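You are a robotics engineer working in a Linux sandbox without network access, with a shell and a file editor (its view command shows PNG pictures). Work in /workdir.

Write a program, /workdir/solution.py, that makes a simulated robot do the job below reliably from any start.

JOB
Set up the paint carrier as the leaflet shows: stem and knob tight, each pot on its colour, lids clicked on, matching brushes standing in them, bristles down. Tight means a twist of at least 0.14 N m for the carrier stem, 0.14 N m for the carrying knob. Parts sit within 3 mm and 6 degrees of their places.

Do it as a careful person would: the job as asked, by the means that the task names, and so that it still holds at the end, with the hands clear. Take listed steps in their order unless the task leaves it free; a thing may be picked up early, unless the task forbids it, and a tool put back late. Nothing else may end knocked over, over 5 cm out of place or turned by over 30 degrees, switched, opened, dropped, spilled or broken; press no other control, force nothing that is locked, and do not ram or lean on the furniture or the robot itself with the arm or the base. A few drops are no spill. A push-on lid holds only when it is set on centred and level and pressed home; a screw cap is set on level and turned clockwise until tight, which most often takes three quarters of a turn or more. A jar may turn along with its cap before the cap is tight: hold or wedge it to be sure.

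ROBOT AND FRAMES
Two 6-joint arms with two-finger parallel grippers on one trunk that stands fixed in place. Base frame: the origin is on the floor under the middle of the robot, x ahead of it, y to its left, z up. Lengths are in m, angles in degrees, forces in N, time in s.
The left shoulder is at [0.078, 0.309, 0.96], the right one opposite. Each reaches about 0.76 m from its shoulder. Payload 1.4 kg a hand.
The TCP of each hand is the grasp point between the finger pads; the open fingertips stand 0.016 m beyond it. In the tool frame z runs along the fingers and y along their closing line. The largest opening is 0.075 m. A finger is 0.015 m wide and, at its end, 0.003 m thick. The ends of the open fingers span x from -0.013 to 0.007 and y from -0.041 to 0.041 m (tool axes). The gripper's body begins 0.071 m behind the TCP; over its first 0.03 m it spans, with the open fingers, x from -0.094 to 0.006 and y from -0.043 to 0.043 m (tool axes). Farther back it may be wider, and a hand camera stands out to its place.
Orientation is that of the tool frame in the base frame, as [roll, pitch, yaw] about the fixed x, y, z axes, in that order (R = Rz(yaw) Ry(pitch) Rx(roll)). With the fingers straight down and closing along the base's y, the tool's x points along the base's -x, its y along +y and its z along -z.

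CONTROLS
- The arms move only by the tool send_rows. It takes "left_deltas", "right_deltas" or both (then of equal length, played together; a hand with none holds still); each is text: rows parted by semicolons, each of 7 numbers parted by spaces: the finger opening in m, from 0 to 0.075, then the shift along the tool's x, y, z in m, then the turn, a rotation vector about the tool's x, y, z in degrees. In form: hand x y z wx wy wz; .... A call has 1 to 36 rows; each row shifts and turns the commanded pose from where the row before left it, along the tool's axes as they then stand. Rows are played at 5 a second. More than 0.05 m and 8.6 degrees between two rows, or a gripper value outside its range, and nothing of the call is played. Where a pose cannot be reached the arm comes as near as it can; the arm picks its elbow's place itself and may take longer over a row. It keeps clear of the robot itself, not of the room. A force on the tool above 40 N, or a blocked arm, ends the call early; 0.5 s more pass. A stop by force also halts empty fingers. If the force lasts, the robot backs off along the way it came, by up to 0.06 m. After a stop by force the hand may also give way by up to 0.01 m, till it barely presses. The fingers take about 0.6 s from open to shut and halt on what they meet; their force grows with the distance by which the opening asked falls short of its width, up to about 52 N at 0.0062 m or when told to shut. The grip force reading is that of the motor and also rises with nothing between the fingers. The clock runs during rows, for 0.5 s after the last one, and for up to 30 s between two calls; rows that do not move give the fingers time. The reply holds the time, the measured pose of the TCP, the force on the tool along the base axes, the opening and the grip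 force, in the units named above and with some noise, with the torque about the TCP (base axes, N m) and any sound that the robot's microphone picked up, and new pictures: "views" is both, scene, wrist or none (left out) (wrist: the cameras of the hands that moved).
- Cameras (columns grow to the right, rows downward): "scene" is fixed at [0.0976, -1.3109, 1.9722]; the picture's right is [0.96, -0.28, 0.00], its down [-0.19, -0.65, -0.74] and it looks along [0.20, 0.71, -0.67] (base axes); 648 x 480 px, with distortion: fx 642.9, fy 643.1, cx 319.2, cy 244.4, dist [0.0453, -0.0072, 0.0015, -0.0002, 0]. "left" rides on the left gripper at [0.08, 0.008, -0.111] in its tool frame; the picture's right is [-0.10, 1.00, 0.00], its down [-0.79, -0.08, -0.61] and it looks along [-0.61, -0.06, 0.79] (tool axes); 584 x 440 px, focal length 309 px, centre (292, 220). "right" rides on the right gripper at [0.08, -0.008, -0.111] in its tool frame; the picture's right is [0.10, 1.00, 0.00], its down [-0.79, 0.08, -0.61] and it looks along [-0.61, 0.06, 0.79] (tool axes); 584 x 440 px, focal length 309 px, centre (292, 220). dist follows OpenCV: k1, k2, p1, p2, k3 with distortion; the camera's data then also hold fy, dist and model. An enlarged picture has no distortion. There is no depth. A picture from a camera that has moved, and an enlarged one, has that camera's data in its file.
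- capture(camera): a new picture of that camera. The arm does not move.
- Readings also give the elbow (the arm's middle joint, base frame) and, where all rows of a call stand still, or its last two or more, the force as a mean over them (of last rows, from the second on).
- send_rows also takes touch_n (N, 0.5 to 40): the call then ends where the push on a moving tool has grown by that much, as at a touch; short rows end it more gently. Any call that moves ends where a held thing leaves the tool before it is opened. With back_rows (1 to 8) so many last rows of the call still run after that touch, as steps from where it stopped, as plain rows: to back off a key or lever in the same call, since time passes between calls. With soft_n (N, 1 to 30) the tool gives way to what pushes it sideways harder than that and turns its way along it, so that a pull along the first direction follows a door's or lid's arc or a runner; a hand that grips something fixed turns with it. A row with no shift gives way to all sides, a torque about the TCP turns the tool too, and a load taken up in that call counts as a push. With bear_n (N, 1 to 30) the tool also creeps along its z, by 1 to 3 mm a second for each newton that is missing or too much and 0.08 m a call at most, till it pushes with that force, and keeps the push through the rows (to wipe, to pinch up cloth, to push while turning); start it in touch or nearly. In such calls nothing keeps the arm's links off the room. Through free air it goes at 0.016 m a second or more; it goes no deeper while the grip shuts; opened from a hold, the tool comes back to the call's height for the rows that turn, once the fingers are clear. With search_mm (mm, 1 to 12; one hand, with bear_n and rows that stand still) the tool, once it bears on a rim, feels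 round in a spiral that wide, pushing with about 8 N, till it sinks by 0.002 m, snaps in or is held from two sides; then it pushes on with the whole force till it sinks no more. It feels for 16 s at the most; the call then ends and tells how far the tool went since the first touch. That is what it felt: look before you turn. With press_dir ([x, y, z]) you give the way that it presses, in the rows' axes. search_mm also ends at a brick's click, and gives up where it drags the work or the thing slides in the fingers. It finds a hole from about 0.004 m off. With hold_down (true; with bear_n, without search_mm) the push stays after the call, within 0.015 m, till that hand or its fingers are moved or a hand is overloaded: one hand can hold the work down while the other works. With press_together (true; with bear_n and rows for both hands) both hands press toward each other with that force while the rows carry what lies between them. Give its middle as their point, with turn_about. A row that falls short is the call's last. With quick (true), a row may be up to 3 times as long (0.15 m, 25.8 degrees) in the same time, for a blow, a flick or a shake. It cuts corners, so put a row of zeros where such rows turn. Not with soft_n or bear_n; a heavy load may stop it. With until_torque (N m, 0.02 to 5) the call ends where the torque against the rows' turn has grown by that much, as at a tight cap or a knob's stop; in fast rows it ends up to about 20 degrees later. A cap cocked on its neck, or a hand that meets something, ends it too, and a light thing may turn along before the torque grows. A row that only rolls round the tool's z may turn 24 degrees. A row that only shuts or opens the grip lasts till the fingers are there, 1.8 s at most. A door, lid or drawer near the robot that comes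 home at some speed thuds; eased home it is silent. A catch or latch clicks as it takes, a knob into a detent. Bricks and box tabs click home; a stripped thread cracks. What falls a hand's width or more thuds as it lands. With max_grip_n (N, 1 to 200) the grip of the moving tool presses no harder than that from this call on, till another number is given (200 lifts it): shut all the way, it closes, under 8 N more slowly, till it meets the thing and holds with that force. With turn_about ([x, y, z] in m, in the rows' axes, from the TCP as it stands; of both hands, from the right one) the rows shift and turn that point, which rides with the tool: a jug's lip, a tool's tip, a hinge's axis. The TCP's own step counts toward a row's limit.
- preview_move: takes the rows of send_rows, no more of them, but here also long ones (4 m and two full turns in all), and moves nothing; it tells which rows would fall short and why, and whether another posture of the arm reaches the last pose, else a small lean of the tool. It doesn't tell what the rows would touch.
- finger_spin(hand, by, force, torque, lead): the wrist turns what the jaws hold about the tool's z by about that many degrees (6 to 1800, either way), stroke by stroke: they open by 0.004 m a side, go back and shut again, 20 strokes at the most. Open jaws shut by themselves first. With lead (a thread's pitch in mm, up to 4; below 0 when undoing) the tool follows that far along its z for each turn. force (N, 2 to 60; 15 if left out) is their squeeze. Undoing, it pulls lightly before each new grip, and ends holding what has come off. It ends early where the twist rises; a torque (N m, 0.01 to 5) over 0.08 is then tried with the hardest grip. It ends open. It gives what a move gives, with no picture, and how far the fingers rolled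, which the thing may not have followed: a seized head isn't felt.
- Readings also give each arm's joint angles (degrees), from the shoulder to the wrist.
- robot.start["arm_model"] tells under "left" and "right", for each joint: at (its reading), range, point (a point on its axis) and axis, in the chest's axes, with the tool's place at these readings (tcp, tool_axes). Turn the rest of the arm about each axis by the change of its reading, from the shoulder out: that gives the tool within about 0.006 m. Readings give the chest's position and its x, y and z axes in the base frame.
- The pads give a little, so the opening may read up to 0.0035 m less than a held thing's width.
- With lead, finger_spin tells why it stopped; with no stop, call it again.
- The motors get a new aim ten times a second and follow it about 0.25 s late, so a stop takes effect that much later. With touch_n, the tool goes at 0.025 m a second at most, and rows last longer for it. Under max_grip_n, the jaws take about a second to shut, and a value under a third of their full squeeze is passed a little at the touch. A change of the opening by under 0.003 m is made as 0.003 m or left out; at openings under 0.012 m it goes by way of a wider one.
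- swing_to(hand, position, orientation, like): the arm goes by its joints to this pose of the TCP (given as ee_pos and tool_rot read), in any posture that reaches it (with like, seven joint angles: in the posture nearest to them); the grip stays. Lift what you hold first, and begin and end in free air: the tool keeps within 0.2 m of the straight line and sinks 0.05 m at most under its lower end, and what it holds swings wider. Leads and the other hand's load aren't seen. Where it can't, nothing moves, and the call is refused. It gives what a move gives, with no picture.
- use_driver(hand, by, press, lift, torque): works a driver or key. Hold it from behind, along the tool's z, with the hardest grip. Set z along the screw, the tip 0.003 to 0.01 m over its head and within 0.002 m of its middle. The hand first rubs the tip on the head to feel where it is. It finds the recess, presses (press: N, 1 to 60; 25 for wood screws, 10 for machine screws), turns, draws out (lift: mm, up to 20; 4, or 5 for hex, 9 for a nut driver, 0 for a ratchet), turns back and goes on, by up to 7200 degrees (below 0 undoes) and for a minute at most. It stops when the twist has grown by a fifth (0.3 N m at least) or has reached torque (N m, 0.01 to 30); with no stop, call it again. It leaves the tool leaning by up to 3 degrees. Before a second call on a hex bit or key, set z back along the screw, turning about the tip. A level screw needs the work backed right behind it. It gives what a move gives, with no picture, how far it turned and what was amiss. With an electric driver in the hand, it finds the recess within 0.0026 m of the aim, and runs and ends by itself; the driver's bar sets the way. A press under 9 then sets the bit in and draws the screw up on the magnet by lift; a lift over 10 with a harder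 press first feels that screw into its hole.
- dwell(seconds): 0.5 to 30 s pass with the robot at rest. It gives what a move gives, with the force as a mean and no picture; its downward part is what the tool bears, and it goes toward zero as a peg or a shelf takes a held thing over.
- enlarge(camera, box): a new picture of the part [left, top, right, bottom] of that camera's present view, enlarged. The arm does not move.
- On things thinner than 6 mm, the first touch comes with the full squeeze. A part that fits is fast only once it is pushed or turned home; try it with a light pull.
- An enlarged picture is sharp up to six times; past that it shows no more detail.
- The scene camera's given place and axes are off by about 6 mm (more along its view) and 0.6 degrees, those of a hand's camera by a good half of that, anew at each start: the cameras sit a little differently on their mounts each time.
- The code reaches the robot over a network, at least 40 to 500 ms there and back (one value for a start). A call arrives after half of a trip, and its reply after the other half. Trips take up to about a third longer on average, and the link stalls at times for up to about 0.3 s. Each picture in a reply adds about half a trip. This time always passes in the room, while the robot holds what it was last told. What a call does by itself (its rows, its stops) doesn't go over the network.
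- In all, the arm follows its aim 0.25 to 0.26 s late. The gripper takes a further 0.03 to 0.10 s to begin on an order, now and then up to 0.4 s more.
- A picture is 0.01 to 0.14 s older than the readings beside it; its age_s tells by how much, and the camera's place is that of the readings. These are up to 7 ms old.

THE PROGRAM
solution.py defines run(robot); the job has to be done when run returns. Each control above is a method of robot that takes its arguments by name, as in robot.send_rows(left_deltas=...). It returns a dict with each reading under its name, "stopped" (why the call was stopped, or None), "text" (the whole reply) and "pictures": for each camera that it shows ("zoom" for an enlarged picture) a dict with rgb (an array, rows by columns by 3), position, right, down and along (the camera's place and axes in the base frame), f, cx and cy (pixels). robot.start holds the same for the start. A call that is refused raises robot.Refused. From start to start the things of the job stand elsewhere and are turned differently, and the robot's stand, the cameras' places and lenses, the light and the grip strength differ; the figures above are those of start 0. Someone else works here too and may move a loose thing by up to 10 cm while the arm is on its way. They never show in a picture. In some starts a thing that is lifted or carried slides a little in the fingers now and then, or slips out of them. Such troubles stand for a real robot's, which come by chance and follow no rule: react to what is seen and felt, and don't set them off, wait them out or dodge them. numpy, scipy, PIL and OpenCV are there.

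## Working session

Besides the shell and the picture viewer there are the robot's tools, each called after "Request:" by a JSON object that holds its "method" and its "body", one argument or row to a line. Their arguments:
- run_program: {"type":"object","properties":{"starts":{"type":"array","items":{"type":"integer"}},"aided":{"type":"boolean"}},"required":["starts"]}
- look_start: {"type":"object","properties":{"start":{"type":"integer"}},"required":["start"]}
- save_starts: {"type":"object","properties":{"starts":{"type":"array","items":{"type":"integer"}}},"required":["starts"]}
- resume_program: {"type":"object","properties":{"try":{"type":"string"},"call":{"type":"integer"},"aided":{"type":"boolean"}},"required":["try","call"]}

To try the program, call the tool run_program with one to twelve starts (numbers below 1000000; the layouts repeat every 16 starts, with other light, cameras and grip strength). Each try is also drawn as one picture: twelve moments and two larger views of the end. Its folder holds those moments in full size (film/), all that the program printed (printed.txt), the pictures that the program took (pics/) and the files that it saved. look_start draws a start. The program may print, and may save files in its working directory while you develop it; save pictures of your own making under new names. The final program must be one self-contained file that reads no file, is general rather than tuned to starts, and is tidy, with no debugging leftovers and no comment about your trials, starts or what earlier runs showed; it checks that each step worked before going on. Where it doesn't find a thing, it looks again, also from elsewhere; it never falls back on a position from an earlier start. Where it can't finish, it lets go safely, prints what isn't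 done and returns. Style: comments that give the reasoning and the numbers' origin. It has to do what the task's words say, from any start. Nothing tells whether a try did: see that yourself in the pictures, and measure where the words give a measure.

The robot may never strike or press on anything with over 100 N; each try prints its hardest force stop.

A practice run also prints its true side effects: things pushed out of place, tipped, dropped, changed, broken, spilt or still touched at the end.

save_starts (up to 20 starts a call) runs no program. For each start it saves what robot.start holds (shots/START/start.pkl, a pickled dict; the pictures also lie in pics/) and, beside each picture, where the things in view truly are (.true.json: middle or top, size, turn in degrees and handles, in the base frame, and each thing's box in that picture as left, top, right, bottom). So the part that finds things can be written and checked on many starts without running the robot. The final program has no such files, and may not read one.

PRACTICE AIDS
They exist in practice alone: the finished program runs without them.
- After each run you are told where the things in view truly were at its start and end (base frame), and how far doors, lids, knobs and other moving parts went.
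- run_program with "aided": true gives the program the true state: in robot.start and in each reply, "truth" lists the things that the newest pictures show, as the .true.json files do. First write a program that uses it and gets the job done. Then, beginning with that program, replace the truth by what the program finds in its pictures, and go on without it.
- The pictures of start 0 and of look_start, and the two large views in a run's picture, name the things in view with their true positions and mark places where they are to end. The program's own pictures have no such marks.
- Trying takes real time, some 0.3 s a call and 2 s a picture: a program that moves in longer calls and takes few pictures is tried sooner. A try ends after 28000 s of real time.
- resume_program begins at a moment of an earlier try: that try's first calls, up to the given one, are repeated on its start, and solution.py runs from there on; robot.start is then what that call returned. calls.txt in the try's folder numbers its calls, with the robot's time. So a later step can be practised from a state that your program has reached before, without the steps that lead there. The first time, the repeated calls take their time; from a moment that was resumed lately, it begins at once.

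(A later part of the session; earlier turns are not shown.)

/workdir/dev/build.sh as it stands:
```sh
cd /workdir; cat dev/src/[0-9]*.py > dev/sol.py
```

```bash
cd /workdir; cat dev/src/20_vision.py
```

```text
# ======================================================================================
# The kit.  Every part is a solid of revolution; its frame sits at the middle of its
# foot (a brush: at the tip of the bristles) with z along the axis.  Sizes are in mm and
# come from outlines fitted to enlarged pictures of the parts.
# ======================================================================================

# Colour classes.  The paints are in the order of the wells, anticlockwise from above.
RED, YELLOW, GREEN, BLUE, PURPLE, ORANGE, WOOD, WHITE, TRAY, OTHER = range(10)
PAINTS = (RED, YELLOW, GREEN, BLUE, PURPLE)
PAINT_NAMES = dict(zip(PAINTS, ("red", "yellow", "green", "blue", "purple")))

# Convex bodies as rings (radius, height).
PROFILES = {
    "base": [(103, 0), (104, 1), (104, 28.5), (102.5, 30)],
    "stem": [(13, 0), (14, 1), (14, 85), (13, 86)],
    "knob": [(13, 0), (17.5, 4), (20, 11), (20, 19), (17.5, 26), (11, 30)],
    "pot": [(23, 0), (24, 1), (24, 53), (23, 54)],
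    "lid": [(27.5, 0), (27.5, 14.5), (26, 16)],
    "brush": [(5.5, 34), (5.5, 100), (4.6, 133), (3, 136)],
    "bristles": [(1.5, 0), (4, 4), (5, 10), (5, 18)],
}
PROFILES = {kind: np.array(rings, float) * MM for kind, rings in PROFILES.items()}
BASE_TOP, WELL_FLOOR, WELL_CIRCLE = 0.030, 0.015, 0.068
WELL_MOUTH = (0.0246, 0.0290)
WELL_SPOT = (0.0168, 0.0150)
POT_MOUTH = (0.0222, 0.054)
LID_HOLE = (0.0063, 0.010)
STUD = (0.004, 0.012)
LID_SEAT = 0.044
TRAY_FLOOR, TRAY_RIM = 0.004, 0.010


def well_centre(paint):
    angle = paint * 2 * np.pi / len(PAINTS)
    return WELL_CIRCLE * np.array([np.cos(angle), np.sin(angle), 0.0])


class Part:
    """One part of the kit and what is believed about it."""

    def __init__(self, kind, colour):
        self.kind, self.colour = kind, colour
        self.radius, self.height = PROFILES[kind].max(axis=0)
        self.well = colour if colour in PAINTS else None
        self.state = "lost"     # lost, loose, held or fitted
        self.pose = None        # loose: in the world; held: in the tool; fitted: in the base
        self.misses = 0

    def __str__(self):
        return f"{PAINT_NAMES[self.colour]} {self.kind}" if self.colour in PAINTS else self.kind

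    def seat(self, well=None):
        """Where the leaflet has this part, in the base's frame."""
        if self.kind in ("stem", "knob"):
            return shift(UP * (BASE_TOP + (self.kind == "knob") * PROFILES["stem"][-1, 1]))
        height = WELL_FLOOR + {"pot": 0.0, "lid": LID_SEAT, "brush": 0.002}[self.kind]
        return shift(well_centre(self.well if well is None else well) + height * UP)

    def solids(self, pose):
        out = [Cylinder(pose, self.radius, self.height)]
        if self.kind in ("base", "stem"):
            out.append(Cylinder(pose @ shift(UP * self.height), *STUD))
        return out


class Cylinder:
    def __init__(self, pose, radius, height):
        self.into = inverse(pose @ shift(UP * height / 2))
        self.radius, self.half = radius, height / 2

    def distance(self, points):
        p = apply(self.into, points)
        side, end = np.hypot(p[..., 0], p[..., 1]) - self.radius, np.abs(p[..., 2]) - self.half
        return np.hypot(np.maximum(side, 0), np.maximum(end, 0)) + np.minimum(np.maximum(side, end), 0)

    def hides(self, eye, points):
        """Which sight lines from the eye to the points pass through it (or within 1.5 mm)."""
        start = apply(self.into, eye[None])[0]
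        way = apply(self.into, points) - start + 1e-9
        square = way[:, 0] ** 2 + way[:, 1] ** 2
        nearest = -(way[:, :2] @ start[:2]) / square
        chord = nearest ** 2 - (start[:2] @ start[:2] - (self.radius + 0.0015) ** 2) / square
        half_chord = np.sqrt(np.maximum(chord, 0))
        ends = (np.array([[-self.half], [self.half]]) - start[2]) / way[:, 2]
        enter = np.maximum(np.maximum(nearest - half_chord, ends.min(axis=0)), 0)
        leave = np.minimum(np.minimum(nearest + half_chord, ends.max(axis=0)), 0.98)
        return enter < leave


class Box:
    def __init__(self, pose, size):
        self.into, self.half = inverse(pose), np.asarray(size) / 2

    def distance(self, points):
        out = np.abs(apply(self.into, points)) - self.half
        return length(np.maximum(out, 0)) + np.minimum(out.max(axis=-1), 0)

    def hides(self, eye, points):
        start = apply(self.into, eye[None])[0]
        way = apply(self.into, points) - start + 1e-9
        ends = np.array([(-self.half - start) / way, (self.half - start) / way])
        return np.maximum(ends.min(axis=0).max(axis=1), 0) < np.minimum(ends.max(axis=0).min(axis=1), 1)


# ======================================================================================
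# Vision.  A part is measured by laying its predicted outline on the edges in a picture.
# ======================================================================================

def white_level(rgb):
    """The table's colour in a whole hand-camera picture.

    The gripper's body fills the lower edge and is neutral grey, which takes out the
    camera's cast well enough to tell the bright neutral pixels from the pale blue trays."""
    body = np.median(rgb[385:430, 150:400].reshape(-1, 3), axis=0) + 1.0
    small = cv2.resize(rgb, None, fx=0.25, fy=0.25, interpolation=cv2.INTER_AREA).reshape(-1, 3)
    ratio = small / body
    neutral = (ratio.max(axis=1) > 1.6) & (np.ptp(ratio, axis=1) < 0.14 * ratio.max(axis=1))
    return np.median(small[neutral], axis=0) if neutral.mean() > 0.03 else 2.8 * body * [1.02, 1, 0.95]


def classify(rgb):
    """Colour class of each pixel of a balanced picture (the table at 0.7).  The limits lie
    in the gaps between the kit's clusters of hue and saturation."""
    hue, saturation, value = cv2.split(cv2.cvtColor(rgb, cv2.COLOR_RGB2HSV))
    label = np.full(hue.shape, OTHER, np.uint8)
    label[(saturation < 0.15) & (value > 0.33)] = WHITE
    for colour, low, high, least, darkest in (
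            (TRAY, 185, 226, 0.15, 0.25), (WOOD, 18, 50, 0.17, 0.2), (RED, -20, 10, 0.35, 0.08),
            (ORANGE, 10, 23, 0.45, 0.2), (ORANGE, 10, 30, 0.63, 0.2), (YELLOW, 41, 65, 0.42, 0.2),
            (YELLOW, 33, 65, 0.65, 0.08), (GREEN, 95, 165, 0.3, 0.06), (BLUE, 216, 244, 0.46, 0.08),
            (PURPLE, 250, 300, 0.3, 0.08)):
        label[((hue - low) % 360 < high - low) & (saturation > least) & (value > darkest)] = colour
    return label


class Picture:
    """A hand camera's picture, balanced and classified, with the hand masked out."""

    def __init__(self, shot, white, tool_in_camera, opening):
        self.f = shot["f"]
        self.centre = np.array([shot["cx"], shot["cy"]]) - 0.5
        self.rgb = cv2.GaussianBlur((shot["rgb"] * (0.7 / white)).astype(np.float32), (0, 0), 0.8)
        self.label = classify(self.rgb)
        self.free = np.ones(self.label.shape, np.uint8)
        for block in hand_blocks(opening):
            outline = cv2.convexHull(self.project(apply(tool_in_camera, block)).astype(np.int32))
            cv2.fillConvexPoly(self.free, outline, 0)
        # The mask is widened by about 1.5 mm at the fingertips.
        rim = 2 * int(round(self.f / 100)) + 1
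        self.free = cv2.erode(self.free, np.ones((rim, rim), np.uint8), borderValue=0)

    def project(self, points):
        """Pixels of points given in the camera's frame."""
        return self.centre + self.f * points[..., :2] / np.maximum(points[..., 2:], 0.005)

    def rays(self, pixels):
        slopes = (np.asarray(pixels, float) - self.centre) / self.f
        return np.concatenate([slopes, np.ones(slopes.shape[:-1] + (1,))], axis=-1)

    @staticmethod
    def at(image, pixels):
        columns = np.clip(np.rint(pixels[..., 0]), 0, image.shape[1] - 1).astype(int)
        return image[np.clip(np.rint(pixels[..., 1]), 0, image.shape[0] - 1).astype(int), columns]


class Outline:
    """The contours of a rigid group of parts, as points that a picture can be asked about.

    members: (part, its pose in the group's frame).  in_the_way: solids in the camera's frame."""

    def __init__(self, members, in_the_way):
        self.members, self.in_the_way = members, in_the_way

    @staticmethod
    def silhouette(rings, pose, colour, spacing):
        """Points on the silhouette of a convex body, spacing (an angle) apart."""
        cloud = apply(pose, np.vstack([circle(radius, height, 72) for radius, height in rings]))
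        facing = aligned(np.eye(4), unit(cloud.mean(axis=0)))[:3, :3]
        seen = cloud @ facing
        flat = seen[:, :2] / np.maximum(seen[:, 2:], 0.005)
        hull = cv2.convexHull((1000 * flat).astype(np.float32), returnPoints=False)[:, 0]
        loop = cloud[np.r_[hull, hull[0]]]
        along = np.r_[0, np.cumsum(length(np.diff(unit(loop), axis=0)))]
        stations = np.linspace(0, along[-1], int(np.clip(along[-1] / spacing, 16, 200)), endpoint=False)
        points, ahead = (np.column_stack([np.interp(s, along, column) for column in loop.T])
                         for s in (stations, stations + 1e-4))
        outward = np.cross(ahead - points, points)
        outward *= np.sign(outward @ -cloud.mean(axis=0))[:, None]
        return points, outward, np.full(len(points), colour)

    @staticmethod
    def rim(size, pose, colour, colour_inside, spacing, mouth=None):
        """Points on a circular edge that faces the camera, as far as they show through mouth."""
        eye = place_of(inverse(pose))
        count = int(np.clip(2 * np.pi * size[0] / length(eye) / spacing, 10, 90))
        points = circle(*size, count)
        shown = np.full(count, eye[2] - size[1] > 0.15 * length(eye))
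        if mouth is not None:
            passing = points + (eye - points) * (mouth[1] - size[1]) / (eye[2] - size[1])
            shown &= length(passing[:, :2]) < mouth[0] - 0.002
        tangents = np.cross(UP, points[shown]) @ pose[:3, :3].T
        points = apply(pose, points[shown])
        outward = np.cross(points, tangents) * (1 if colour_inside else -1)
        return points, outward, np.full(len(points), colour)

    def curves(self, part, pose, spacing):
        yield self.silhouette(PROFILES[part.kind], pose, part.colour, spacing)
        if part.kind == "base":
            filled = {other.well for other, _ in self.members}
            for paint in set(PAINTS) - filled:
                well = pose @ shift(well_centre(paint))
                yield self.rim(WELL_MOUTH, well, WOOD, False, spacing)
                yield self.rim(WELL_SPOT, well, paint, True, spacing, WELL_MOUTH)
        elif part.kind == "pot":
            yield self.rim(POT_MOUTH, pose, part.colour, True, spacing)
        elif part.kind == "lid":
            yield self.rim(LID_HOLE, pose, WHITE, False, spacing, (0.018, part.height))
        elif part.kind == "brush":
            yield self.silhouette(PROFILES["bristles"], pose, WOOD, spacing)

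    def points(self, picture, pose):
        """Visible contour points (camera frame), their normals in the picture, the colour on
        their inner side, and the share of the contour that is visible."""
        placed = [(part, pose @ local) for part, local in self.members]
        solids = [(part, solid) for part, at in placed for solid in part.solids(at)]
        found, total = [], 0
        for part, at in placed:
            points, outward, colour = map(np.concatenate, zip(*self.curves(part, at, 4.0 / picture.f)))
            total += len(points)
            keep = np.flatnonzero((points[:, 2] > 0.02) & (picture.at(picture.free, picture.project(points)) > 0))
            for solid in self.in_the_way + [solid for owner, solid in solids if owner is not part]:
                keep = keep[~solid.hides(np.zeros(3), points[keep])]
            found.append((points[keep], outward[keep], colour[keep]))
        points, outward, colour = map(np.concatenate, zip(*found))
        return points, unit(outward[:, :2]), colour, len(points) / total

    def slide(self, picture, pose, spread):
        """Rough fit: slides the outline over the picture to where the colours agree best.
        spread is the covariance of the pose.  Gives the agreement (0 to 1) and the new pose."""
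        points, normal, colour, _ = self.points(picture, pose)
        if len(points) < 8:
            return 0.0, pose
        every = 1 + len(points) // 160
        points, normal, colour = points[::every], normal[::every], colour[::every]
        moves = pixel_motion(picture, np.tile(points.mean(axis=0), (2, 1)), np.eye(2), pose)
        doubt = moves @ spread @ moves.T + 0.5 * np.eye(2)
        reach = np.clip(3 * np.sqrt(np.diag(doubt)), 3, 110)
        step = max(1.0, reach.max() / 18)
        axes = [step * np.arange(-(r // step), r // step + 1) for r in reach]
        offsets = np.stack(np.meshgrid(*axes), axis=-1).reshape(-1, 2)
        pixels = picture.project(points) + offsets[:, None]
        inner, outer = (picture.at(picture.label, pixels + way * (1.5 + step / 2) * normal) == colour
                        for way in (-1, 1))
        agreement = np.mean(inner * np.where(outer, 0.3, 1.0), axis=1)
        best = np.argmax(agreement - 0.003 * np.sum(offsets @ inverse(doubt) * offsets, axis=1))
        return agreement[best], nudge(pose, spread @ moves.T @ np.linalg.solve(doubt, offsets[best]))

    def fit(self, pictures, guess, spread):
        """The pose at which the outline lies on the edges of all pictures, or None."""
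        _, pose = self.slide(pictures[0], guess, spread)
        if length(place_of(pose) - place_of(guess)) > 0.004:
            _, pose = self.slide(pictures[0], pose, spread / 9)
        stiffness = inverse(spread)
        for reach in (6.0, 4.0, 2.5, 2.0):
            rows, gaps, scale, total = [], [], [], 0
            for picture in pictures:
                points, normal, colour, _ = self.points(picture, pose)
                if len(points):
                    zoom = np.sqrt(picture.f / pictures[0].f)
                    gap, valid = find_edges(picture, picture.project(points), normal, colour, reach * zoom)
                    rows.append(pixel_motion(picture, points, normal, pose)[valid])
                    gaps.append(gap[valid])
                    scale.append(np.full(valid.sum(), zoom * reach / 3.5))
                    total += len(points)
            if sum(map(len, gaps)) < 8:
                return None
            rows, gaps, scale = map(np.concatenate, (rows, gaps, scale))
            twist, pull = np.zeros(6), stiffness @ difference(guess, pose)
            for softness in (3, 1.5, 1, 1):
                # Cauchy weights; an edge point is good to about 0.6 px, neighbours not independent.
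                weight = 1 / (1 + ((gaps - rows @ twist) / (softness * scale)) ** 2) / 0.6 ** 2
                information = (rows.T * weight) @ rows
                twist = np.linalg.solve(information + stiffness, (rows.T * weight) @ gaps + pull)
            pose, left = nudge(pose, twist), gaps - rows @ twist
        return Match(pose, information, (rows.T * weight) @ left, np.sum(np.abs(left) < 2 * scale) / total)


class Match:
    """A fitted pose (camera frame), what the edges alone say about a twist of it (information
    and gradient), and the share of the outline that lies on an edge."""

    def __init__(self, pose, information, gradient, support):
        self.pose, self.information, self.gradient, self.support = pose, information, gradient, support


def pixel_motion(picture, points, directions, pose):
    """How far each point's pixel moves along its direction for a twist of the pose."""
    slope = np.c_[directions, -np.sum(directions * points[:, :2], axis=1) / points[:, 2]]
    slope *= picture.f / points[:, 2:]
    return np.c_[np.cross(points - place_of(pose), slope), slope]


def find_edges(picture, pixels, normal, colour, reach):
    """Distance along each normal to the nearest clear edge with the right colour inside."""
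    offsets = 0.5 * np.arange(-int(2 * reach) - 6, int(2 * reach) + 7)
    probes = (pixels[:, None] + normal[:, None] * offsets[:, None]).astype(np.float32)
    rgb = cv2.remap(picture.rgb, probes[..., 0], probes[..., 1], cv2.INTER_CUBIC,
                    borderMode=cv2.BORDER_REPLICATE)
    contrast = length(np.gradient(rgb, 0.5, axis=1))
    own = picture.at(picture.label, probes) == colour[:, None]
    before, here, after = contrast[:, 5:-7], contrast[:, 6:-6], contrast[:, 7:-5]
    score = np.sqrt(np.minimum(here, 0.15)) * np.exp(-0.5 * (offsets[6:-6] / reach) ** 2)
    score *= (here >= before) & (here > after) & (here > 0.015) & (own[:, :-12] | own[:, 2:-10])
    score *= np.where(own[:, 11:-1], 0.45, 1.0)
    index = np.arange(len(pixels)), score.argmax(axis=1)
    bend = np.minimum(before[index] - 2 * here[index] + after[index], -1e-9)
    gap = offsets[6 + index[1]] + 0.25 * np.clip((before[index] - after[index]) / bend, -1, 1)
    return gap, score[index] > 0
```

```bash
cd /workdir; cat dev/src/30_world.py dev/src/40_arm.py
```

```text
# ======================================================================================
# What is where.  The arms' readings are off by millimetres and degrees, so one Kalman
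# filter holds both the errors of the two arms and the places of the parts, and every
# picture refines both.  Its frame is the base frame, lifted so that the table is z = 0.
# ======================================================================================

USUAL_TABLE_HEIGHT = 0.74       # first guess only: the filter measures the height

# The unknowns of one arm: joint zeros, sag (per N m, joints 2 to 5), scale of the gear
# play, twist of the arm's foot, twist of the camera on its mount, and a leftover twist
# of the tool that is drawn anew for each picture.  Means and spreads come from fitting
# this model to views of the carrier base, widened to cover the errors in the data sheet.
ZERO, SAG, PLAY, FOOT, MOUNT, LEFTOVER = (slice(a, b) for a, b in
                                          ((0, 6), (6, 10), (10, 11), (11, 17), (17, 23), (23, 29)))
ARM_MEAN = np.r_[np.zeros(6), np.array([0.04, -0.03, 0.28, 0.1]) * DEG, 1.0, np.zeros(18)]
ARM_SPREAD = np.r_[np.array([0.4, 0.4, 0.4, 2.5, 2.5, 2.5, 0.03, 0.05, 0.15, 0.4]) * DEG, 0.25,
                   [0.6 * DEG] * 3, [9 * MM] * 3, [0.25 * DEG] * 3, [2.2 * MM] * 3,
                   [0.15 * DEG] * 3, [0.7 * MM] * 3]
PLAY_BY_TRAVEL = np.array([0.12, 0.04, 0.0, 0.01, 0.055, 0.04]) * DEG
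PLAY_BY_WEIGHT = np.array([0.0, 0.0, 0.0, 0.15, 0.12, 0.0]) * DEG


def level_spread(xy, z=0.0, yaw=0.0, tilt=0.0):
    """Covariance of a twist from standard deviations."""
    return np.diag(np.square([tilt, tilt, yaw, xy, xy, z]))


def into_axes(pose, spread):
    """A twist's covariance, from outer axes into those of the pose."""
    both = block_diag(pose[:3, :3], pose[:3, :3])
    return both.T @ spread @ both


class World:
    def __init__(self):
        self.base, self.stem, self.knob = Part("base", WOOD), Part("stem", WOOD), Part("knob", ORANGE)
        self.pots = [Part("pot", paint) for paint in PAINTS]
        self.lids = [Part("lid", WHITE) for _ in PAINTS]
        self.brushes = [Part("brush", paint) for paint in PAINTS]
        self.parts = [self.base, self.stem, self.knob] + self.pots + self.lids + self.brushes
        self.leaflet = []
        size = len(ARM_MEAN)
        self.slot = {side: slice(i * size, (i + 1) * size) for i, side in enumerate(SIDES)}
        self.slot.update({part: slice(2 * size + 6 * i, 2 * size + 6 * i + 6)
                          for i, part in enumerate(self.parts)})
        self.errors = {side: ARM_MEAN.copy() for side in SIDES}
        self.spread = np.diag(np.r_[ARM_SPREAD, ARM_SPREAD, np.zeros(6 * len(self.parts))] ** 2)
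        heights = [FOOT.stop - 1, size + FOOT.stop - 1]
        self.spread[np.ix_(heights, heights)] += 0.02 ** 2

    # ---- the parts -------------------------------------------------------------------

    def fitted(self):
        return [part for part in self.parts if part.state == "fitted"]

    def members(self, part):
        """What moves as one with this part."""
        riders = self.fitted() if part is self.base else []
        return [(part, np.eye(4))] + [(rider, rider.pose) for rider in riders]

    def pose_of(self, part):
        return self.base.pose @ part.pose if part.state == "fitted" else part.pose

    def solids(self, without=(), frame=np.eye(4)):
        """All parts that are not in a hand.  A lost part counts where it was last seen."""
        return [solid for part in self.parts
                if part.pose is not None and part.state != "held" and part not in without
                for solid in part.solids(inverse(frame) @ self.pose_of(part))]

    def loosen(self, part, xy, yaw):
        """Note that a part may have been pushed about."""
        self.spread[self.slot[part], self.slot[part]] += level_spread(xy, yaw=yaw)

    def put(self, part, pose, spread):
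        """Start afresh on a loose part."""
        slot = self.slot[part]
        self.spread[slot, :] = self.spread[:, slot] = 0.0
        self.spread[slot, slot] = spread
        part.state, part.pose, part.misses = "loose", pose, 0

    # ---- the filter ------------------------------------------------------------------

    def begin_picture(self, arm):
        """Forget the last picture's leftover twist, and let the arm's model drift a little,
        as it fits only locally."""
        slot = self.slot[arm.side]
        fresh = slice(slot.start + LEFTOVER.start, slot.stop)
        self.spread[fresh, :] = self.spread[:, fresh] = 0.0
        self.errors[arm.side][LEFTOVER] = 0.0
        drift = np.zeros(len(ARM_MEAN))
        drift[FOOT], drift[LEFTOVER] = [0.01 * DEG] * 3 + [0.08 * MM] * 3, ARM_SPREAD[LEFTOVER]
        self.spread[slot, slot] += np.diag(drift ** 2)

    def sensitivity(self, arm, part):
        """How the part's pose in the camera changes with each unknown of the filter."""
        errors, step = self.errors[arm.side], 1e-5
        camera = arm.camera()
        moves = difference(arm.camera(errors + step * np.eye(len(errors))), camera).T / step
        out = np.zeros((6, len(self.spread)))
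        out[:, self.slot[arm.side]] = -lever(place_of(part.pose) - place_of(camera)) @ moves
        out[:, self.slot[part]] = np.eye(6)
        return block_diag(camera[:3, :3], camera[:3, :3]).T @ out

    def absorb(self, arm, part, match):
        """Kalman update with a fitted outline.  False, and no change, if it is too surprising."""
        strength, directions = np.linalg.eigh(match.information)
        root = np.sqrt(np.maximum(strength, 1.0))
        rows = root[:, None] * directions.T
        surprise = (directions.T @ match.gradient / root
                    - rows @ difference(inverse(arm.camera()) @ part.pose, match.pose))
        # Errors that all edge points share: 0.2 px of blur on the size gives the one in depth.
        sight = place_of(match.pose)
        depth = sight * (0.002 + 0.2 * length(sight) / (arm.focal * max(part.radius, 0.02)))
        shared = block_diag(np.eye(3) * ((0.2 if part is self.base else 1.0) * DEG) ** 2,
                            np.eye(3) * (0.0012 * length(sight)) ** 2 + np.outer(depth, depth))
        link = rows @ self.sensitivity(arm, part)
        expected = inverse(link @ self.spread @ link.T + rows @ shared @ rows.T + np.eye(6))
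        if surprise @ expected @ surprise > 30:
            return False
        gain = self.spread @ link.T @ expected
        change = gain @ surprise
        self.spread -= gain @ link @ self.spread
        self.spread = (self.spread + self.spread.T) / 2
        for side in SIDES:
            self.errors[side] += change[self.slot[side]]
        for other in self.parts:
            if other.state == "loose":
                other.pose = nudge(other.pose, change[self.slot[other]])
        return True

    # ---- pictures --------------------------------------------------------------------

    def outline(self, arm, members):
        """The outline of these parts, with all that may stand between them and this camera."""
        camera, own = arm.camera(), [part for part, _ in members]
        in_the_way = self.solids(own, camera)
        if arm.holding is not None and arm.holding not in own:
            in_the_way += arm.holding.solids(inverse(arm.mount()) @ arm.holding.pose)
        return Outline(members, in_the_way)

    def observe(self, arm, pictures):
        """Take in the pictures from one camera pose.  Gives the parts that they confirm."""
        self.begin_picture(arm)
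        eye = place_of(arm.camera())
        loose = sorted((part for part in self.parts if part.state == "loose"),
                       key=lambda part: length(place_of(part.pose) - eye) - part.radius)
        seen = [part for part in loose if self.track(arm, pictures, part)]
        return seen + [part for part in self.parts if part not in seen
                       and (part.state == "lost" or part.state == "loose" and part.misses)
                       and self.discover(arm, pictures[0], part)]

    def track(self, arm, pictures, part):
        """Measure a loose part where it is expected; count a miss if it is not there."""
        camera = arm.camera()
        guess = inverse(camera) @ part.pose
        outline = self.outline(arm, self.members(part))
        points, _, _, shown = outline.points(pictures[0], guess)
        if len(points) < (60 if part is self.base else 14) or shown < (0.15 if part is self.base else 0.45):
            return False
        link = self.sensitivity(arm, part)
        spread = 2 * link @ self.spread @ link.T + level_spread(1.5 * MM, 1.5 * MM, 1.5 * DEG, 1.5 * DEG)
        match = outline.fit(pictures, guess, spread)
        if match and match.support > 0.55:
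            for _ in range(2):
                if self.absorb(arm, part, match):
                    part.misses = 0
                    return True
                self.loosen(part, 0.01, 10 * DEG)
        part.misses += 1
        return False

    def discover(self, arm, picture, part):
        """Search the whole picture for a part."""
        camera = arm.camera()
        outline = self.outline(arm, self.members(part))
        blind = np.sqrt(np.diag(self.spread)[self.slot[arm.side]][FOOT][-1])
        spread = into_axes(camera, level_spread(0.004 + 0.15 * part.radius, 0.002 + blind, 6 * DEG,
                                                1.5 * DEG + 2 * blind))
        slid = sorted((outline.slide(picture, inverse(camera) @ pose, spread)
                       for pose in self.guesses(camera, picture, part)), key=lambda item: -item[0])
        matches = [outline.fit([picture], pose, spread) for agreement, pose in slid[:3] if agreement > 0.25]
        matches = [match for match in matches if match and self.convincing(outline, picture, part, match)]
        if not matches:
            return False
        match = max(matches, key=lambda match: match.support)
        before = part.state, part.pose, part.misses, self.spread.copy()
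        self.put(part, resting(part, camera @ match.pose),
                 level_spread(0.03, 0.0 if part is self.base else 0.003, 20 * DEG))
        if self.absorb(arm, part, match):
            return True
        part.state, part.pose, part.misses, self.spread = before
        return False

    @staticmethod
    def convincing(outline, picture, part, match):
        points, _, colour, shown = outline.points(picture, match.pose)
        if part.kind == "base":
            return match.support > 0.65 and shown > 0.3 and len(set(colour) & set(PAINTS)) >= 2
        return match.support > 0.72 and shown > 0.65 and len(points) >= 16

    def guesses(self, camera, picture, part):
        """Resting poses that could explain the patches of the part's colour."""
        known = self.solids([other for other in self.parts if other.misses or other.state == "lost"]
                            + [member for member, _ in self.members(part)])
        eye = place_of(camera)
        for pixels in patches(picture, part):
            rays = picture.rays(pixels) @ camera[:3, :3].T
            if rays[:, 2].max() > -0.1:
                continue
            middle = {"base": BASE_TOP, "brush": 0.014}.get(part.kind, part.height / 2 + 0.003)
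            points = eye + rays * ((middle - eye[2]) / rays[:, 2:])
            centre = np.median(points, axis=0)
            area = len(pixels) * (apply(inverse(camera), centre[None])[0, 2] / picture.f) ** 2
            if not (0.3 < area / (2 * part.radius * max(part.height, part.radius)) < 5
                    and centre[0] > 0.1 and length(centre - eye) < 0.75):
                continue
            if part is not self.base and any(solid.hides(eye, centre[None])[0] for solid in known + self.leaflet):
                continue
            if part is self.base:
                yield from shift(centre - middle * UP) @ turn("z", np.arange(0, 360, 12) * DEG)
            elif part.kind == "brush":
                along = heading(np.linalg.svd(points - centre, full_matrices=False)[2][0])
                for yaw in (along, along + np.pi):
                    yield shift(centre) @ turn("z", yaw) @ turn("y", np.pi / 2) @ shift(-0.085 * UP)
            else:
                yield shift(centre - part.height / 2 * UP)


def patches(picture, part):
    """Pixels of each connected patch that could be this part."""
    mask = ((picture.label == part.colour) & (picture.free > 0)).astype(np.uint8)
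    mask = cv2.morphologyEx(mask, cv2.MORPH_OPEN, np.ones((3, 3), np.uint8))
    count, index, stats, _ = cv2.connectedComponentsWithStats(mask, connectivity=4)
    for i in range(1, count):
        if stats[i, cv2.CC_STAT_AREA] > 80:
            yield np.argwhere(index == i)[:, ::-1]


def resting(part, pose):
    """The nearest pose in which the part rests on the table or on a tray."""
    if part.kind == "brush":
        pose = aligned(pose, unit(pose[:3, 2] * [1, 1, 0]))
        pose[2, 3] = 0.016
    else:
        pose = aligned(pose, UP)
        pose[2, 3] = 0.0 if part.kind == "base" else 0.003
    return pose


# ======================================================================================
# One arm: its readings, its true pose as the filter has it, and its moves.
# ======================================================================================

class Arm:
    def __init__(self, side, world, start):
        self.side, self.sign, self.world = side, SIDES[side], world
        self.holding = None
        self.slack = np.zeros(6)        # side of the gear play that each joint rests on, -1 to 1
        self.take_readings(start)
        self.aim = self.read.copy()     # the commanded joint angles
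        self.grip = WIDE_OPEN
        shot = start["pictures"][side]
        self.focal = shot["f"]
        self.nominal_mount = inverse(forward(self.sign, self.read)) @ camera_pose(shot)

    def take_readings(self, reply):
        pose = shift(reply[self.side + "_ee_pos"])
        pose[:3, :3] = Rotation.from_euler("xyz", reply[self.side + "_tool_rot"], degrees=True).as_matrix()
        self.read = joints_for(self.sign, pose)
        self.weight = weight_torques(self.sign, self.read)
        self.opening = reply[self.side + "_opening"]
        self.force = np.array(reply[self.side + "_contact_force"], float)
        self.torque = np.array(reply[self.side + "_torque"], float)

    # ---- from readings to the truth; errors may be a stack of the filter's unknowns -------

    def joint_errors(self, errors):
        out = errors[..., ZERO] + errors[..., PLAY] * (PLAY_BY_WEIGHT * np.tanh(self.weight / 0.1)
                                                       - PLAY_BY_TRAVEL * self.slack)
        out[..., 1:5] += errors[..., SAG] * self.weight[1:5]
        return out

    def foot(self, errors):
        """Carries the base frame of this arm's readings into the world."""
        at = shoulder(self.sign)
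        return nudge(shift(at - USUAL_TABLE_HEIGHT * UP), errors[..., FOOT]) @ shift(-at)

    def tool(self, errors=None):
        errors = self.world.errors[self.side] if errors is None else errors
        pose = self.foot(errors) @ forward(self.sign, self.read + self.joint_errors(errors))
        return pose @ nudge(np.eye(4), errors[..., LEFTOVER])

    def mount(self, errors=None):
        errors = self.world.errors[self.side] if errors is None else errors
        return nudge(self.nominal_mount, errors[..., MOUNT])

    def camera(self, errors=None):
        return self.tool(errors) @ self.mount(errors)


def camera_pose(shot):
    pose = shift(shot["position"])
    pose[:3, :3] = Rotation.from_matrix(np.c_[shot["right"], shot["down"], shot["along"]]).as_matrix()
    return pose
```

```bash
cd /workdir; cat dev/t_vis.py dev/lib0.py solution.py; cat dev/src/0*.py 2>/dev/null
```

```text
import sys,pickle,time,json; sys.path.insert(0,'/workdir/dev')
from sol import *
np.set_printoptions(linewidth=200,suppress=True,precision=2)
def draw(W,arm,pic):
    im=np.clip(pic.rgb[...,::-1]*255,0,255).astype(np.uint8).copy()
    cs,_=cv2.findContours(pic.free,cv2.RETR_LIST,cv2.CHAIN_APPROX_SIMPLE); cv2.drawContours(im,cs,-1,(0,160,0),1)
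    for p in W.parts:
        if p.state=='loose': T=inverse(arm.camera())@p.pose
        elif p is arm.holding: T=inverse(arm.mount())@p.pose
        else: continue
        for u in pic.project(W.outline(arm,W.members(p)).points(pic,T)[0]): cv2.circle(im,(int(u[0]*16),int(u[1]*16)),11,(0,0,255) if p.misses else (255,255,0),-1,cv2.LINE_AA,4)
    return im
def go(run,verbose=True,cb=None):
    log=pickle.load(open(run+'/log.pkl','rb'))
    W=World(); A={s:Arm(s,W,log[0][2]) for s in SIDES}; ims=[]
    for i,(n,k,r) in enumerate(log):
        if 'left_ee_pos' in r:
            for a in A.values(): q=a.read; a.take_readings(r); a.slack=np.clip(a.slack+(a.read-q)/(.12*DEG),-1,1)
        for s in SIDES:
            if s in r['pictures']:
                a=A[s]; t=time.time(); shots=[r['pictures'][s]]
                if i+1<len(log) and log[i+1][0]=='enlarge' and log[i+1][1]['camera']==s: shots.append(log[i+1][2]['pictures']['zoom'])
                w=white_level(shots[0]['rgb']); pics=[Picture(x,w,inverse(a.mount()),a.opening) for x in shots]
                seen=W.observe(a,pics)
                if verbose: print(i,s,'%.2f'%(time.time()-t),len(seen),'known',sum(p.state=='loose' for p in W.parts),'miss',[str(p) for p in W.parts if p.misses],W.errors[s][LEFTOVER]/([DEG]*3+[MM]*3))
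                if cb: cb(W,a,pics,seen)
                ims.append(draw(W,a,pics[0]))
    return W,A,log,ims
if __name__=='__main__':
    W,A,log,ims=go(sys.argv[1])
    T=[t for l in log for t in l[2].get('truth',[])]
    for p in W.parts:
        if p.pose is None: print(p,'lost'); continue
        c=apply(p.pose,UP[None]*p.height/2)[0]+.74*UP; t=min(T,key=lambda t:length(t['centre']-c)); print(p,t['name'],(c-t['centre'])*1000,'z %.1f'%(p.pose[2,3]*1000))
    for s in SIDES: e=W.errors[s]; print(s,e[:10]/DEG,e[PLAY],e[11:23]/(([DEG]*3+[MM]*3)*2))
    sel=[ims[int(i)] for i in sys.argv[2:]]
    if sel: cv2.imwrite('dev/m.png',np.vstack([np.hstack(sel[i:i+3]) for i in range(0,len(sel),3)]))
import numpy as np, pickle, time
from scipy.spatial.transform import Rotation as Rot
def rpy(a): return Rot.from_euler('xyz',a,degrees=True).as_matrix()
def rv(v): return Rot.from_rotvec(v).as_matrix()
def logR(R): return Rot.from_matrix(R).as_rotvec()
DOWN=np.diag([-1.,1,-1])
def down(yaw=0,lean=0,side=0): return rv([0,0,np.radians(yaw)])@rv([np.radians(side),0,0])@rv([0,-np.radians(lean),0])@DOWN
class Rec:
    def __init__(s,robot):
        s.r=robot; s.start=robot.start; s.log=[('start',{},s.strip(robot.start))]; s.Refused=robot.Refused; s.last=robot.start
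    def strip(s,r):
        d={k:v for k,v in r.items() if k!='pictures'}
        d['pictures']=r.get('pictures',{})
        return d
    def __getattr__(s,n):
        def f(**k):
            t=time.time(); r=getattr(s.r,n)(**k); d=s.strip(r); d['real']=time.time()-t; s.log.append((n,k,d))
            if 'left_ee_pos' in r or 'right_ee_pos' in r: s.last={**s.last,**r}
            return r
        return f
    def save(s): pickle.dump(s.log,open('log.pkl','wb'))
class Arm:
    def __init__(s,rob,side):
        s.rob=rob; s.side=side; s.p,s.R=s.read(); s.g=min(0.075,rob.last[side+'_opening'])
    def read(s): return np.array(s.rob.last[s.side+'_ee_pos']),rpy(s.rob.last[s.side+'_tool_rot'])
    def rows(s,p,R,step=0.03,turn=7,still=0,g=None):
        if g is not None: s.g=g
        w=logR(s.R.T@R); n=max(1,int(np.ceil(np.linalg.norm(p-s.p)/step)),int(np.ceil(np.degrees(np.linalg.norm(w))/turn)))
        out=[]; d=(p-s.p)/n; Rk=s.R
        for k in range(n):
            out.append([s.g,*(Rk.T@d),*np.degrees(w/n)]); Rk=Rk@rv(w/n)
        out+=[[s.g,0,0,0,0,0,0]]*still
        s.p,s.R=np.array(p,float),R
        return out
    def go(s,p=None,R=None,step=0.03,turn=7,still=0,g=None,**k):
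        rows=s.rows(s.p if p is None else np.array(p,float),s.R if R is None else R,step,turn,still,g)
        while rows:
            part,rows=rows[:36],rows[36:]
            kk=dict(k)
            if rows: kk.pop('views',None)
            r=s.rob.send_rows(**{s.side+'_deltas':'; '.join(' '.join('%.5f'%v for v in row) for row in part)},**kk)
        return r
    def err(s):
        p,R=s.read(); return np.round((p-s.p)*1000,1),np.round(np.degrees(logR(R@s.R.T)),1)

LO=np.radians([-148,-88,2,-88,2,-118]); HI=np.radians([173,118,175,88,178,118])
def Rx(a): c,s=np.cos(a),np.sin(a); return np.array([[1,0,0],[0,c,-s],[0,s,c]])
def Ry(a): c,s=np.cos(a),np.sin(a); return np.array([[c,0,s],[0,1,0],[-s,0,c]])
def Rz(a): c,s=np.cos(a),np.sin(a); return np.array([[c,-s,0],[s,c,0],[0,0,1]])
def fk(sg,q,full=False):
    P=[];A=[]
    p=np.array([.06,sg*.3,.96]);P.append(p);A.append([0,0,-sg])
    R=Rz(-sg*q[0]);p=p+R@[.02,0,0];P.append(p);A.append(R[:,1])
    R=R@Ry(q[1]);p=p+R@[0,0,.264];P.append(p);A.append(R[:,1])
    R=R@Ry(q[2]);p=p+R@[-.06,0,.245];P.append(p);A.append(R[:,1])
    R=R@Ry(q[3]);p=p+R@[0,0,.074];P.append(p);A.append(-sg*R[:,0])
    R=R@Rx(-sg*(q[4]-np.pi/2));P.append(p);A.append(-sg*R[:,2])
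    R=R@Rz(-sg*q[5]);p=p+R@[.044,0,.1663]
    return (p,R,np.array(P),np.array(A,float)) if full else (p,R)
def ik(sg,p,R):
    w=p-R@[.044,0,.1663]-[.06,sg*.3,.96]; a=np.arctan2(w[1],w[0]); M=Rz(-a)@R
    th=np.arctan2(M[0,2],M[2,2])%(2*np.pi); b=-np.arcsin(np.clip(M[1,2],-1,1)); c=np.arctan2(M[1,0],M[1,1])
    r=np.hypot(w[0],w[1])-.02-.074*np.sin(th); h=w[2]-.074*np.cos(th); l2=np.hypot(.06,.245)
    ce=(r*r+h*h-.264**2-l2*l2)/(2*.264*l2)
    if abs(ce)>1: return None
    e=np.arccos(ce); q2=np.arctan2(r,h)-np.arctan2(l2*np.sin(e),.264+l2*ce); q3=e+np.arctan2(.06,.245)
    return np.array([-sg*a,q2,q3,th-q2-q3,np.pi/2-sg*b,-sg*c])
def okq(q,m=4): return q is not None and (q>LO+np.radians(m)).all() and (q<HI-np.radians(m)).all() and q[2]>np.radians(30)
def fmt(rows): return '; '.join(' '.join('%.5f'%v for v in row) for row in rows)
def jgo(s,p,R,still=2,**k):
    sg=1 if s.side=='left' else -1
    q0=ik(sg,s.p,s.R); q1=ik(sg,np.array(p,float),R); n=max(1,int(np.ceil(np.degrees(np.abs(q1-q0).max())/5)))
    rows=[]
    for t in np.arange(1,n+1)/n: rows+=s.rows(*fk(sg,q0+(q1-q0)*t),0.045,8)
    rows+=[[s.g,0,0,0,0,0,0]]*still
    while rows:
        part,rows=rows[:36],rows[36:]
        r=s.rob.send_rows(**{s.side+'_deltas':fmt(part)},**({} if rows else k))
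        for kk in r:
            if 'reach' in kk: print('!!',kk,r[kk]); s.p,s.R=s.read(); return r
    return r
Arm.jgo=jgo
def proj(pic,X):
    d=np.asarray(X,float)-pic['position']; z=d@pic['along']; return np.stack([pic['cx']+pic['f']*(d@pic['right'])/z,pic['cy']+pic['f']*(d@pic['down'])/z],-1)
def ray(pic,u,v):
    d=np.array(pic['along'])+np.array(pic['right'])*(u-pic['cx'])/pic['f']+np.array(pic['down'])*(v-pic['cy'])/pic['f']; return d/np.linalg.norm(d)
import sys; sys.path.insert(0,'/workdir/dev')
from lib0 import *
def run(robot):
    rob=Rec(robot)
    try: main(rob)
    finally: rob.save()
def main(rob):
    L=Arm(rob,'left'); R=Arm(rob,'right')
    L.jgo([0.35,0.3,1.0],down(0,10))
    R.jgo([0.35,-0.3,1.0],down(0,10))
    def zoom(A,X,r):
        pic=rob.log[-1][2]['pictures'][A.side]; u=proj(pic,X); h=r*309/np.linalg.norm(pic['position']-X)
        rob.enlarge(camera=A.side,box=[max(0,int(u[0]-h*1.33)),max(0,int(u[1]-h)),int(u[0]+h*1.33),int(u[1]+h)])
    for A,sg in ((R,-1),(L,1)):
        for p,yaw,lean in (([.36,.3,1.02],0,-10),([.36,.2,1.0],-40,10),([.40,.22,1.02],-30,50),([.40,.32,1.02],0,40),([.42,.12,0.98],-20,50)):
            p=np.array(p)*[1,sg,1]; Rt=down(sg*yaw,lean)
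            if okq(ik(sg,p,Rt),1): A.jgo(p,Rt,views='wrist')
            else: print('no',p,yaw,lean)
        A.jgo([0.35,sg*0.3,1.0],down(0,10))
    for A,sg,T in ((R,-1,[([.36,-.532,.759],-40),([.361,-.36,.752],-10),([.518,-.411,.756],-15),([.522,-.363,.756],-75)]),(L,1,[([.44,.14,.80],-10),([.44,.226,.771],-10),([.44,.054,.771],-30),([.335,.14,.752],-30)])):
        for X,yaw in T:
            for lean,dy,dist in ((-15,0,.2),(15,-30,.2),(15,30,.2),(48,0,.24)):
                Rt=down(yaw+dy,lean); d=Rt@[-.36,0,.93]; p=np.array(X)-d*dist-Rt@[.08,0,-.111]
                if okq(ik(sg,p,Rt),1):
                    A.jgo(p,Rt,views='wrist'); zoom(A,np.array(X),0.06 if X[2] in(.756,.8) else .045)
        A.jgo([0.35,sg*0.3,0.95],down(0,10))
```

View /workdir/start0/pics/000_scene.png

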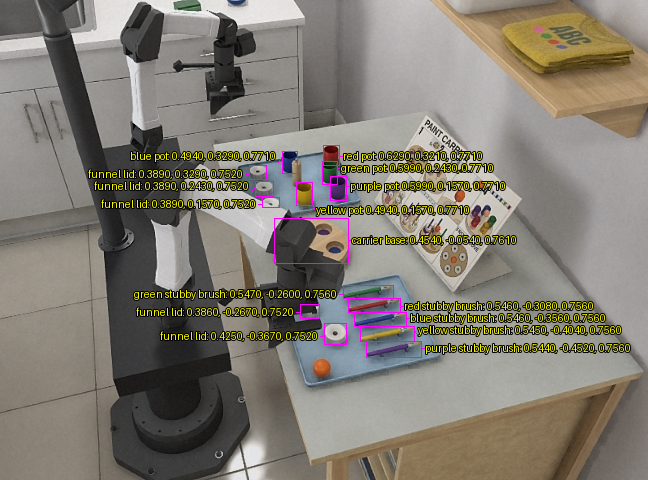

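```bash
cd /workdir; sh dev/build.sh; python dev/t_vis.py runs/005_start15 0 1 2 4 7 9 | tail -70; ls runs/005_start15 runs/005_start15/pics | head -100
```

```text
0 left 0.31 4 known 4 miss [] [-0.01  0.01 -0.   -0.01 -0.01 -0.01]
0 right 0.80 11 known 13 miss [] [-0.01 -0.    0.    0.01 -0.03 -0.  ]
3 right 0.16 6 known 14 miss [] [ 0.01  0.01 -0.09 -0.11  0.03  0.29]
4 right 0.15 6 known 16 miss [] [ 0.01 -0.04  0.    0.19 -0.13  0.12]
5 right 0.08 1 known 16 miss [] [-0.04 -0.03  0.03 -0.05  0.02 -0.05]
6 right 0.12 4 known 16 miss [] [ 0.   -0.02 -0.02  0.09 -0.    0.28]
8 left 0.23 12 known 16 miss [] [-0.01  0.03  0.02 -0.02 -0.08 -0.03]
9 left 0.16 4 known 16 miss ['yellow brush', 'purple brush'] [-0.02 -0.01 -0.05  0.1   0.05  0.15]
10 left 0.11 3 known 16 miss ['yellow brush', 'purple brush'] [ 0.05 -0.05 -0.04 -0.19 -0.09  0.04]
11 left 0.13 4 known 16 miss ['yellow brush', 'purple brush'] [ 0.16 -0.04  0.07 -0.17 -0.7   0.49]
13 right 0.26 4 known 18 miss ['yellow brush', 'purple brush'] [ 0.03  0.06  0.03 -0.39 -0.17 -0.06]
15 right 0.17 4 known 18 miss [] [-0.08  0.02 -0.03  0.4   0.29  0.19]
17 right 0.16 5 known 18 miss [] [ 0.01 -0.08 -0.01  0.18 -0.09  0.11]
19 right 0.19 4 known 18 miss ['red brush', 'blue brush'] [-0.08 -0.   -0.05  0.18  0.1  -0.03]
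21 right 0.23 8 known 18 miss ['blue brush'] [ 0.05  0.02 -0.17  0.01  0.48 -0.7 ]
23 right 0.24 9 known 18 miss [] [-0.03  0.08 -0.12  0.89  0.41 -0.81]
25 right 0.25 10 known 18 miss [] [-0.06  0.02  0.11  0.23  0.28  0.27]
27 right 0.28 5 known 18 miss [] [ 0.13  0.1  -0.04 -0.69  0.3   0.06]
29 right 0.21 5 known 18 miss [] [-0.09  0.22 -0.09 -0.57  0.1   0.33]
31 right 0.21 5 known 18 miss [] [ 0.01  0.05  0.    0.32  0.46 -0.02]
33 right 0.31 8 known 18 miss [] [-0.06 -0.01 -0.11  0.66  0.76 -0.3 ]
35 right 0.22 5 known 18 miss [] [ 0.05  0.1  -0.09 -0.13  0.94  0.41]
37 right 0.28 8 known 18 miss [] [ 0.01 -0.05 -0.13  0.02  0.81  0.11]
40 left 0.26 7 known 18 miss [] [-0.06 -0.03  0.06 -0.38  0.02  0.25]
42 left 0.22 6 known 18 miss [] [ 0.02 -0.02 -0.05 -0.25 -0.12  0.35]
44 left 0.23 6 known 18 miss [] [ 0.04 -0.05 -0.01  0.38  0.36  0.27]
46 left 0.24 7 known 18 miss [] [ 0.01 -0.02 -0.05  0.12  0.56  0.53]
48 left 0.21 4 known 18 miss [] [-0.06  0.01 -0.03 -0.12  0.05  0.36]
50 left 0.23 7 known 18 miss [] [ 0.07 -0.05  0.01  0.21 -0.31 -0.05]
52 left 0.20 4 known 18 miss [] [-0.05 -0.04  0.08 -0.3   0.25  0.27]
54 left 0.23 6 known 18 miss [] [-0.02  0.   -0.08 -0.69 -0.49  0.22]
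56 left 0.26 8 known 18 miss ['yellow brush'] [-0.1  -0.02  0.05 -0.22 -0.28 -0.05]
58 left 0.19 4 known 18 miss ['yellow brush'] [-0.05  0.08  0.05 -0.21 -0.19 -0.47]
60 left 0.20 4 known 18 miss ['base', 'yellow brush'] [ 0.    0.1  -0.02  0.76 -0.14 -0.2 ]
62 left 0.20 6 known 18 miss ['yellow brush'] [ 0.17  0.06 -0.11  0.57  0.28 -0.53]
base carrier base [ 8.1  -2.21 -6.  ] z 0.0
stem carrier stem [ 1.76  4.04 -5.43] z 4.6
knob funnel lid [ 10.17 -89.     9.32] z 6.3
red pot red pot [1.3  6.29 1.11] z 5.1
yellow pot yellow pot [1.32 3.46 1.42] z 5.4
green pot green pot [3.45 6.8  0.53] z 0.5
blue pot blue pot [0.   5.5  1.52] z 5.5
purple pot purple pot [2.35 4.82 0.9 ] z 4.9
lid funnel lid [-0.63  4.72  1.53] z 5.5
lid funnel lid [-0.07  3.34  1.47] z 5.5
lid funnel lid [ 3.87 -2.57  2.28] z 6.3
lid funnel lid [ 3.19 -1.62  1.98] z 6.0
lid funnel lid [ 3.21 -1.62  1.96] z 6.0
red brush red stubby brush [ 6.97 -1.84 -0.01] z 16.0
yellow brush yellow stubby brush [ 10.16 -20.17   0.78] z 16.8
green brush green stubby brush [ 5.46 -1.85  1.25] z 17.2
blue brush blue stubby brush [ 7.16 -2.33  0.32] z 16.3
purple brush purple stubby brush [ 7.96 -3.41  0.52] z 16.5
left [ 0.07  0.06 -0.27  1.45  2.58  2.17  0.03 -0.07  0.23  0.34] [0.81] [ 0.07  0.   -0.18  2.38  1.14  0.01  0.31  0.25  0.    2.36 -1.03 -0.98]
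right [-0.    0.03 -0.14 -0.08 -2.14 -0.35  0.04 -0.08  0.22 -0.09] [0.74] [-0.19  0.19 -0.01  2.45 -6.32  1.94  0.03  0.01  0.01  1.39 -0.7  -2.02]
runs/005_start15:
calls.txt
film
film.png
log.pkl
pics
printed.txt
solution.py

runs/005_start15/pics:
000_left.json
000_left.png
000_right.json
000_right.png
000_scene.json
000_scene.png
003_right.json
003_right.png
005_right.json
005_right.png
006_right.json
006_right.png
008_right.json
008_right.png
011_left.json
011_left.png
012_left.json
012_left.png
014_left.json
014_left.png
015_left.json
015_left.png
018_right.json
018_right.png
020_zoom.json
020_zoom.png
021_right.json
021_right.png
022_zoom.json
022_zoom.png
024_right.json
024_right.png
025_zoom.json
025_zoom.png
026_right.json
026_right.png
028_zoom.json
028_zoom.png
029_right.json
029_right.png
031_zoom.json
031_zoom.png
032_right.json
032_right.png
033_zoom.json
033_zoom.png
034_right.json
034_right.png
036_zoom.json
036_zoom.png
037_right.json
037_right.png
038_zoom.json
038_zoom.png
040_right.json
040_right.png
041_zoom.json
041_zoom.png
042_right.json
042_right.png
044_zoom.json
044_zoom.png
045_right.json
045_right.png
047_zoom.json
047_zoom.png
048_right.json
048_right.png
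049_zoom.json
049_zoom.png
051_right.json
051_right.png
052_zoom.json
052_zoom.png
055_left.json
055_left.png
056_zoom.json
056_zoom.png
057_left.json
057_left.png
059_zoom.json
059_zoom.png
060_left.json
060_left.png
061_zoom.json
061_zoom.png
062_left.json
062_left.png
064_zoom.json
064_zoom.png
```

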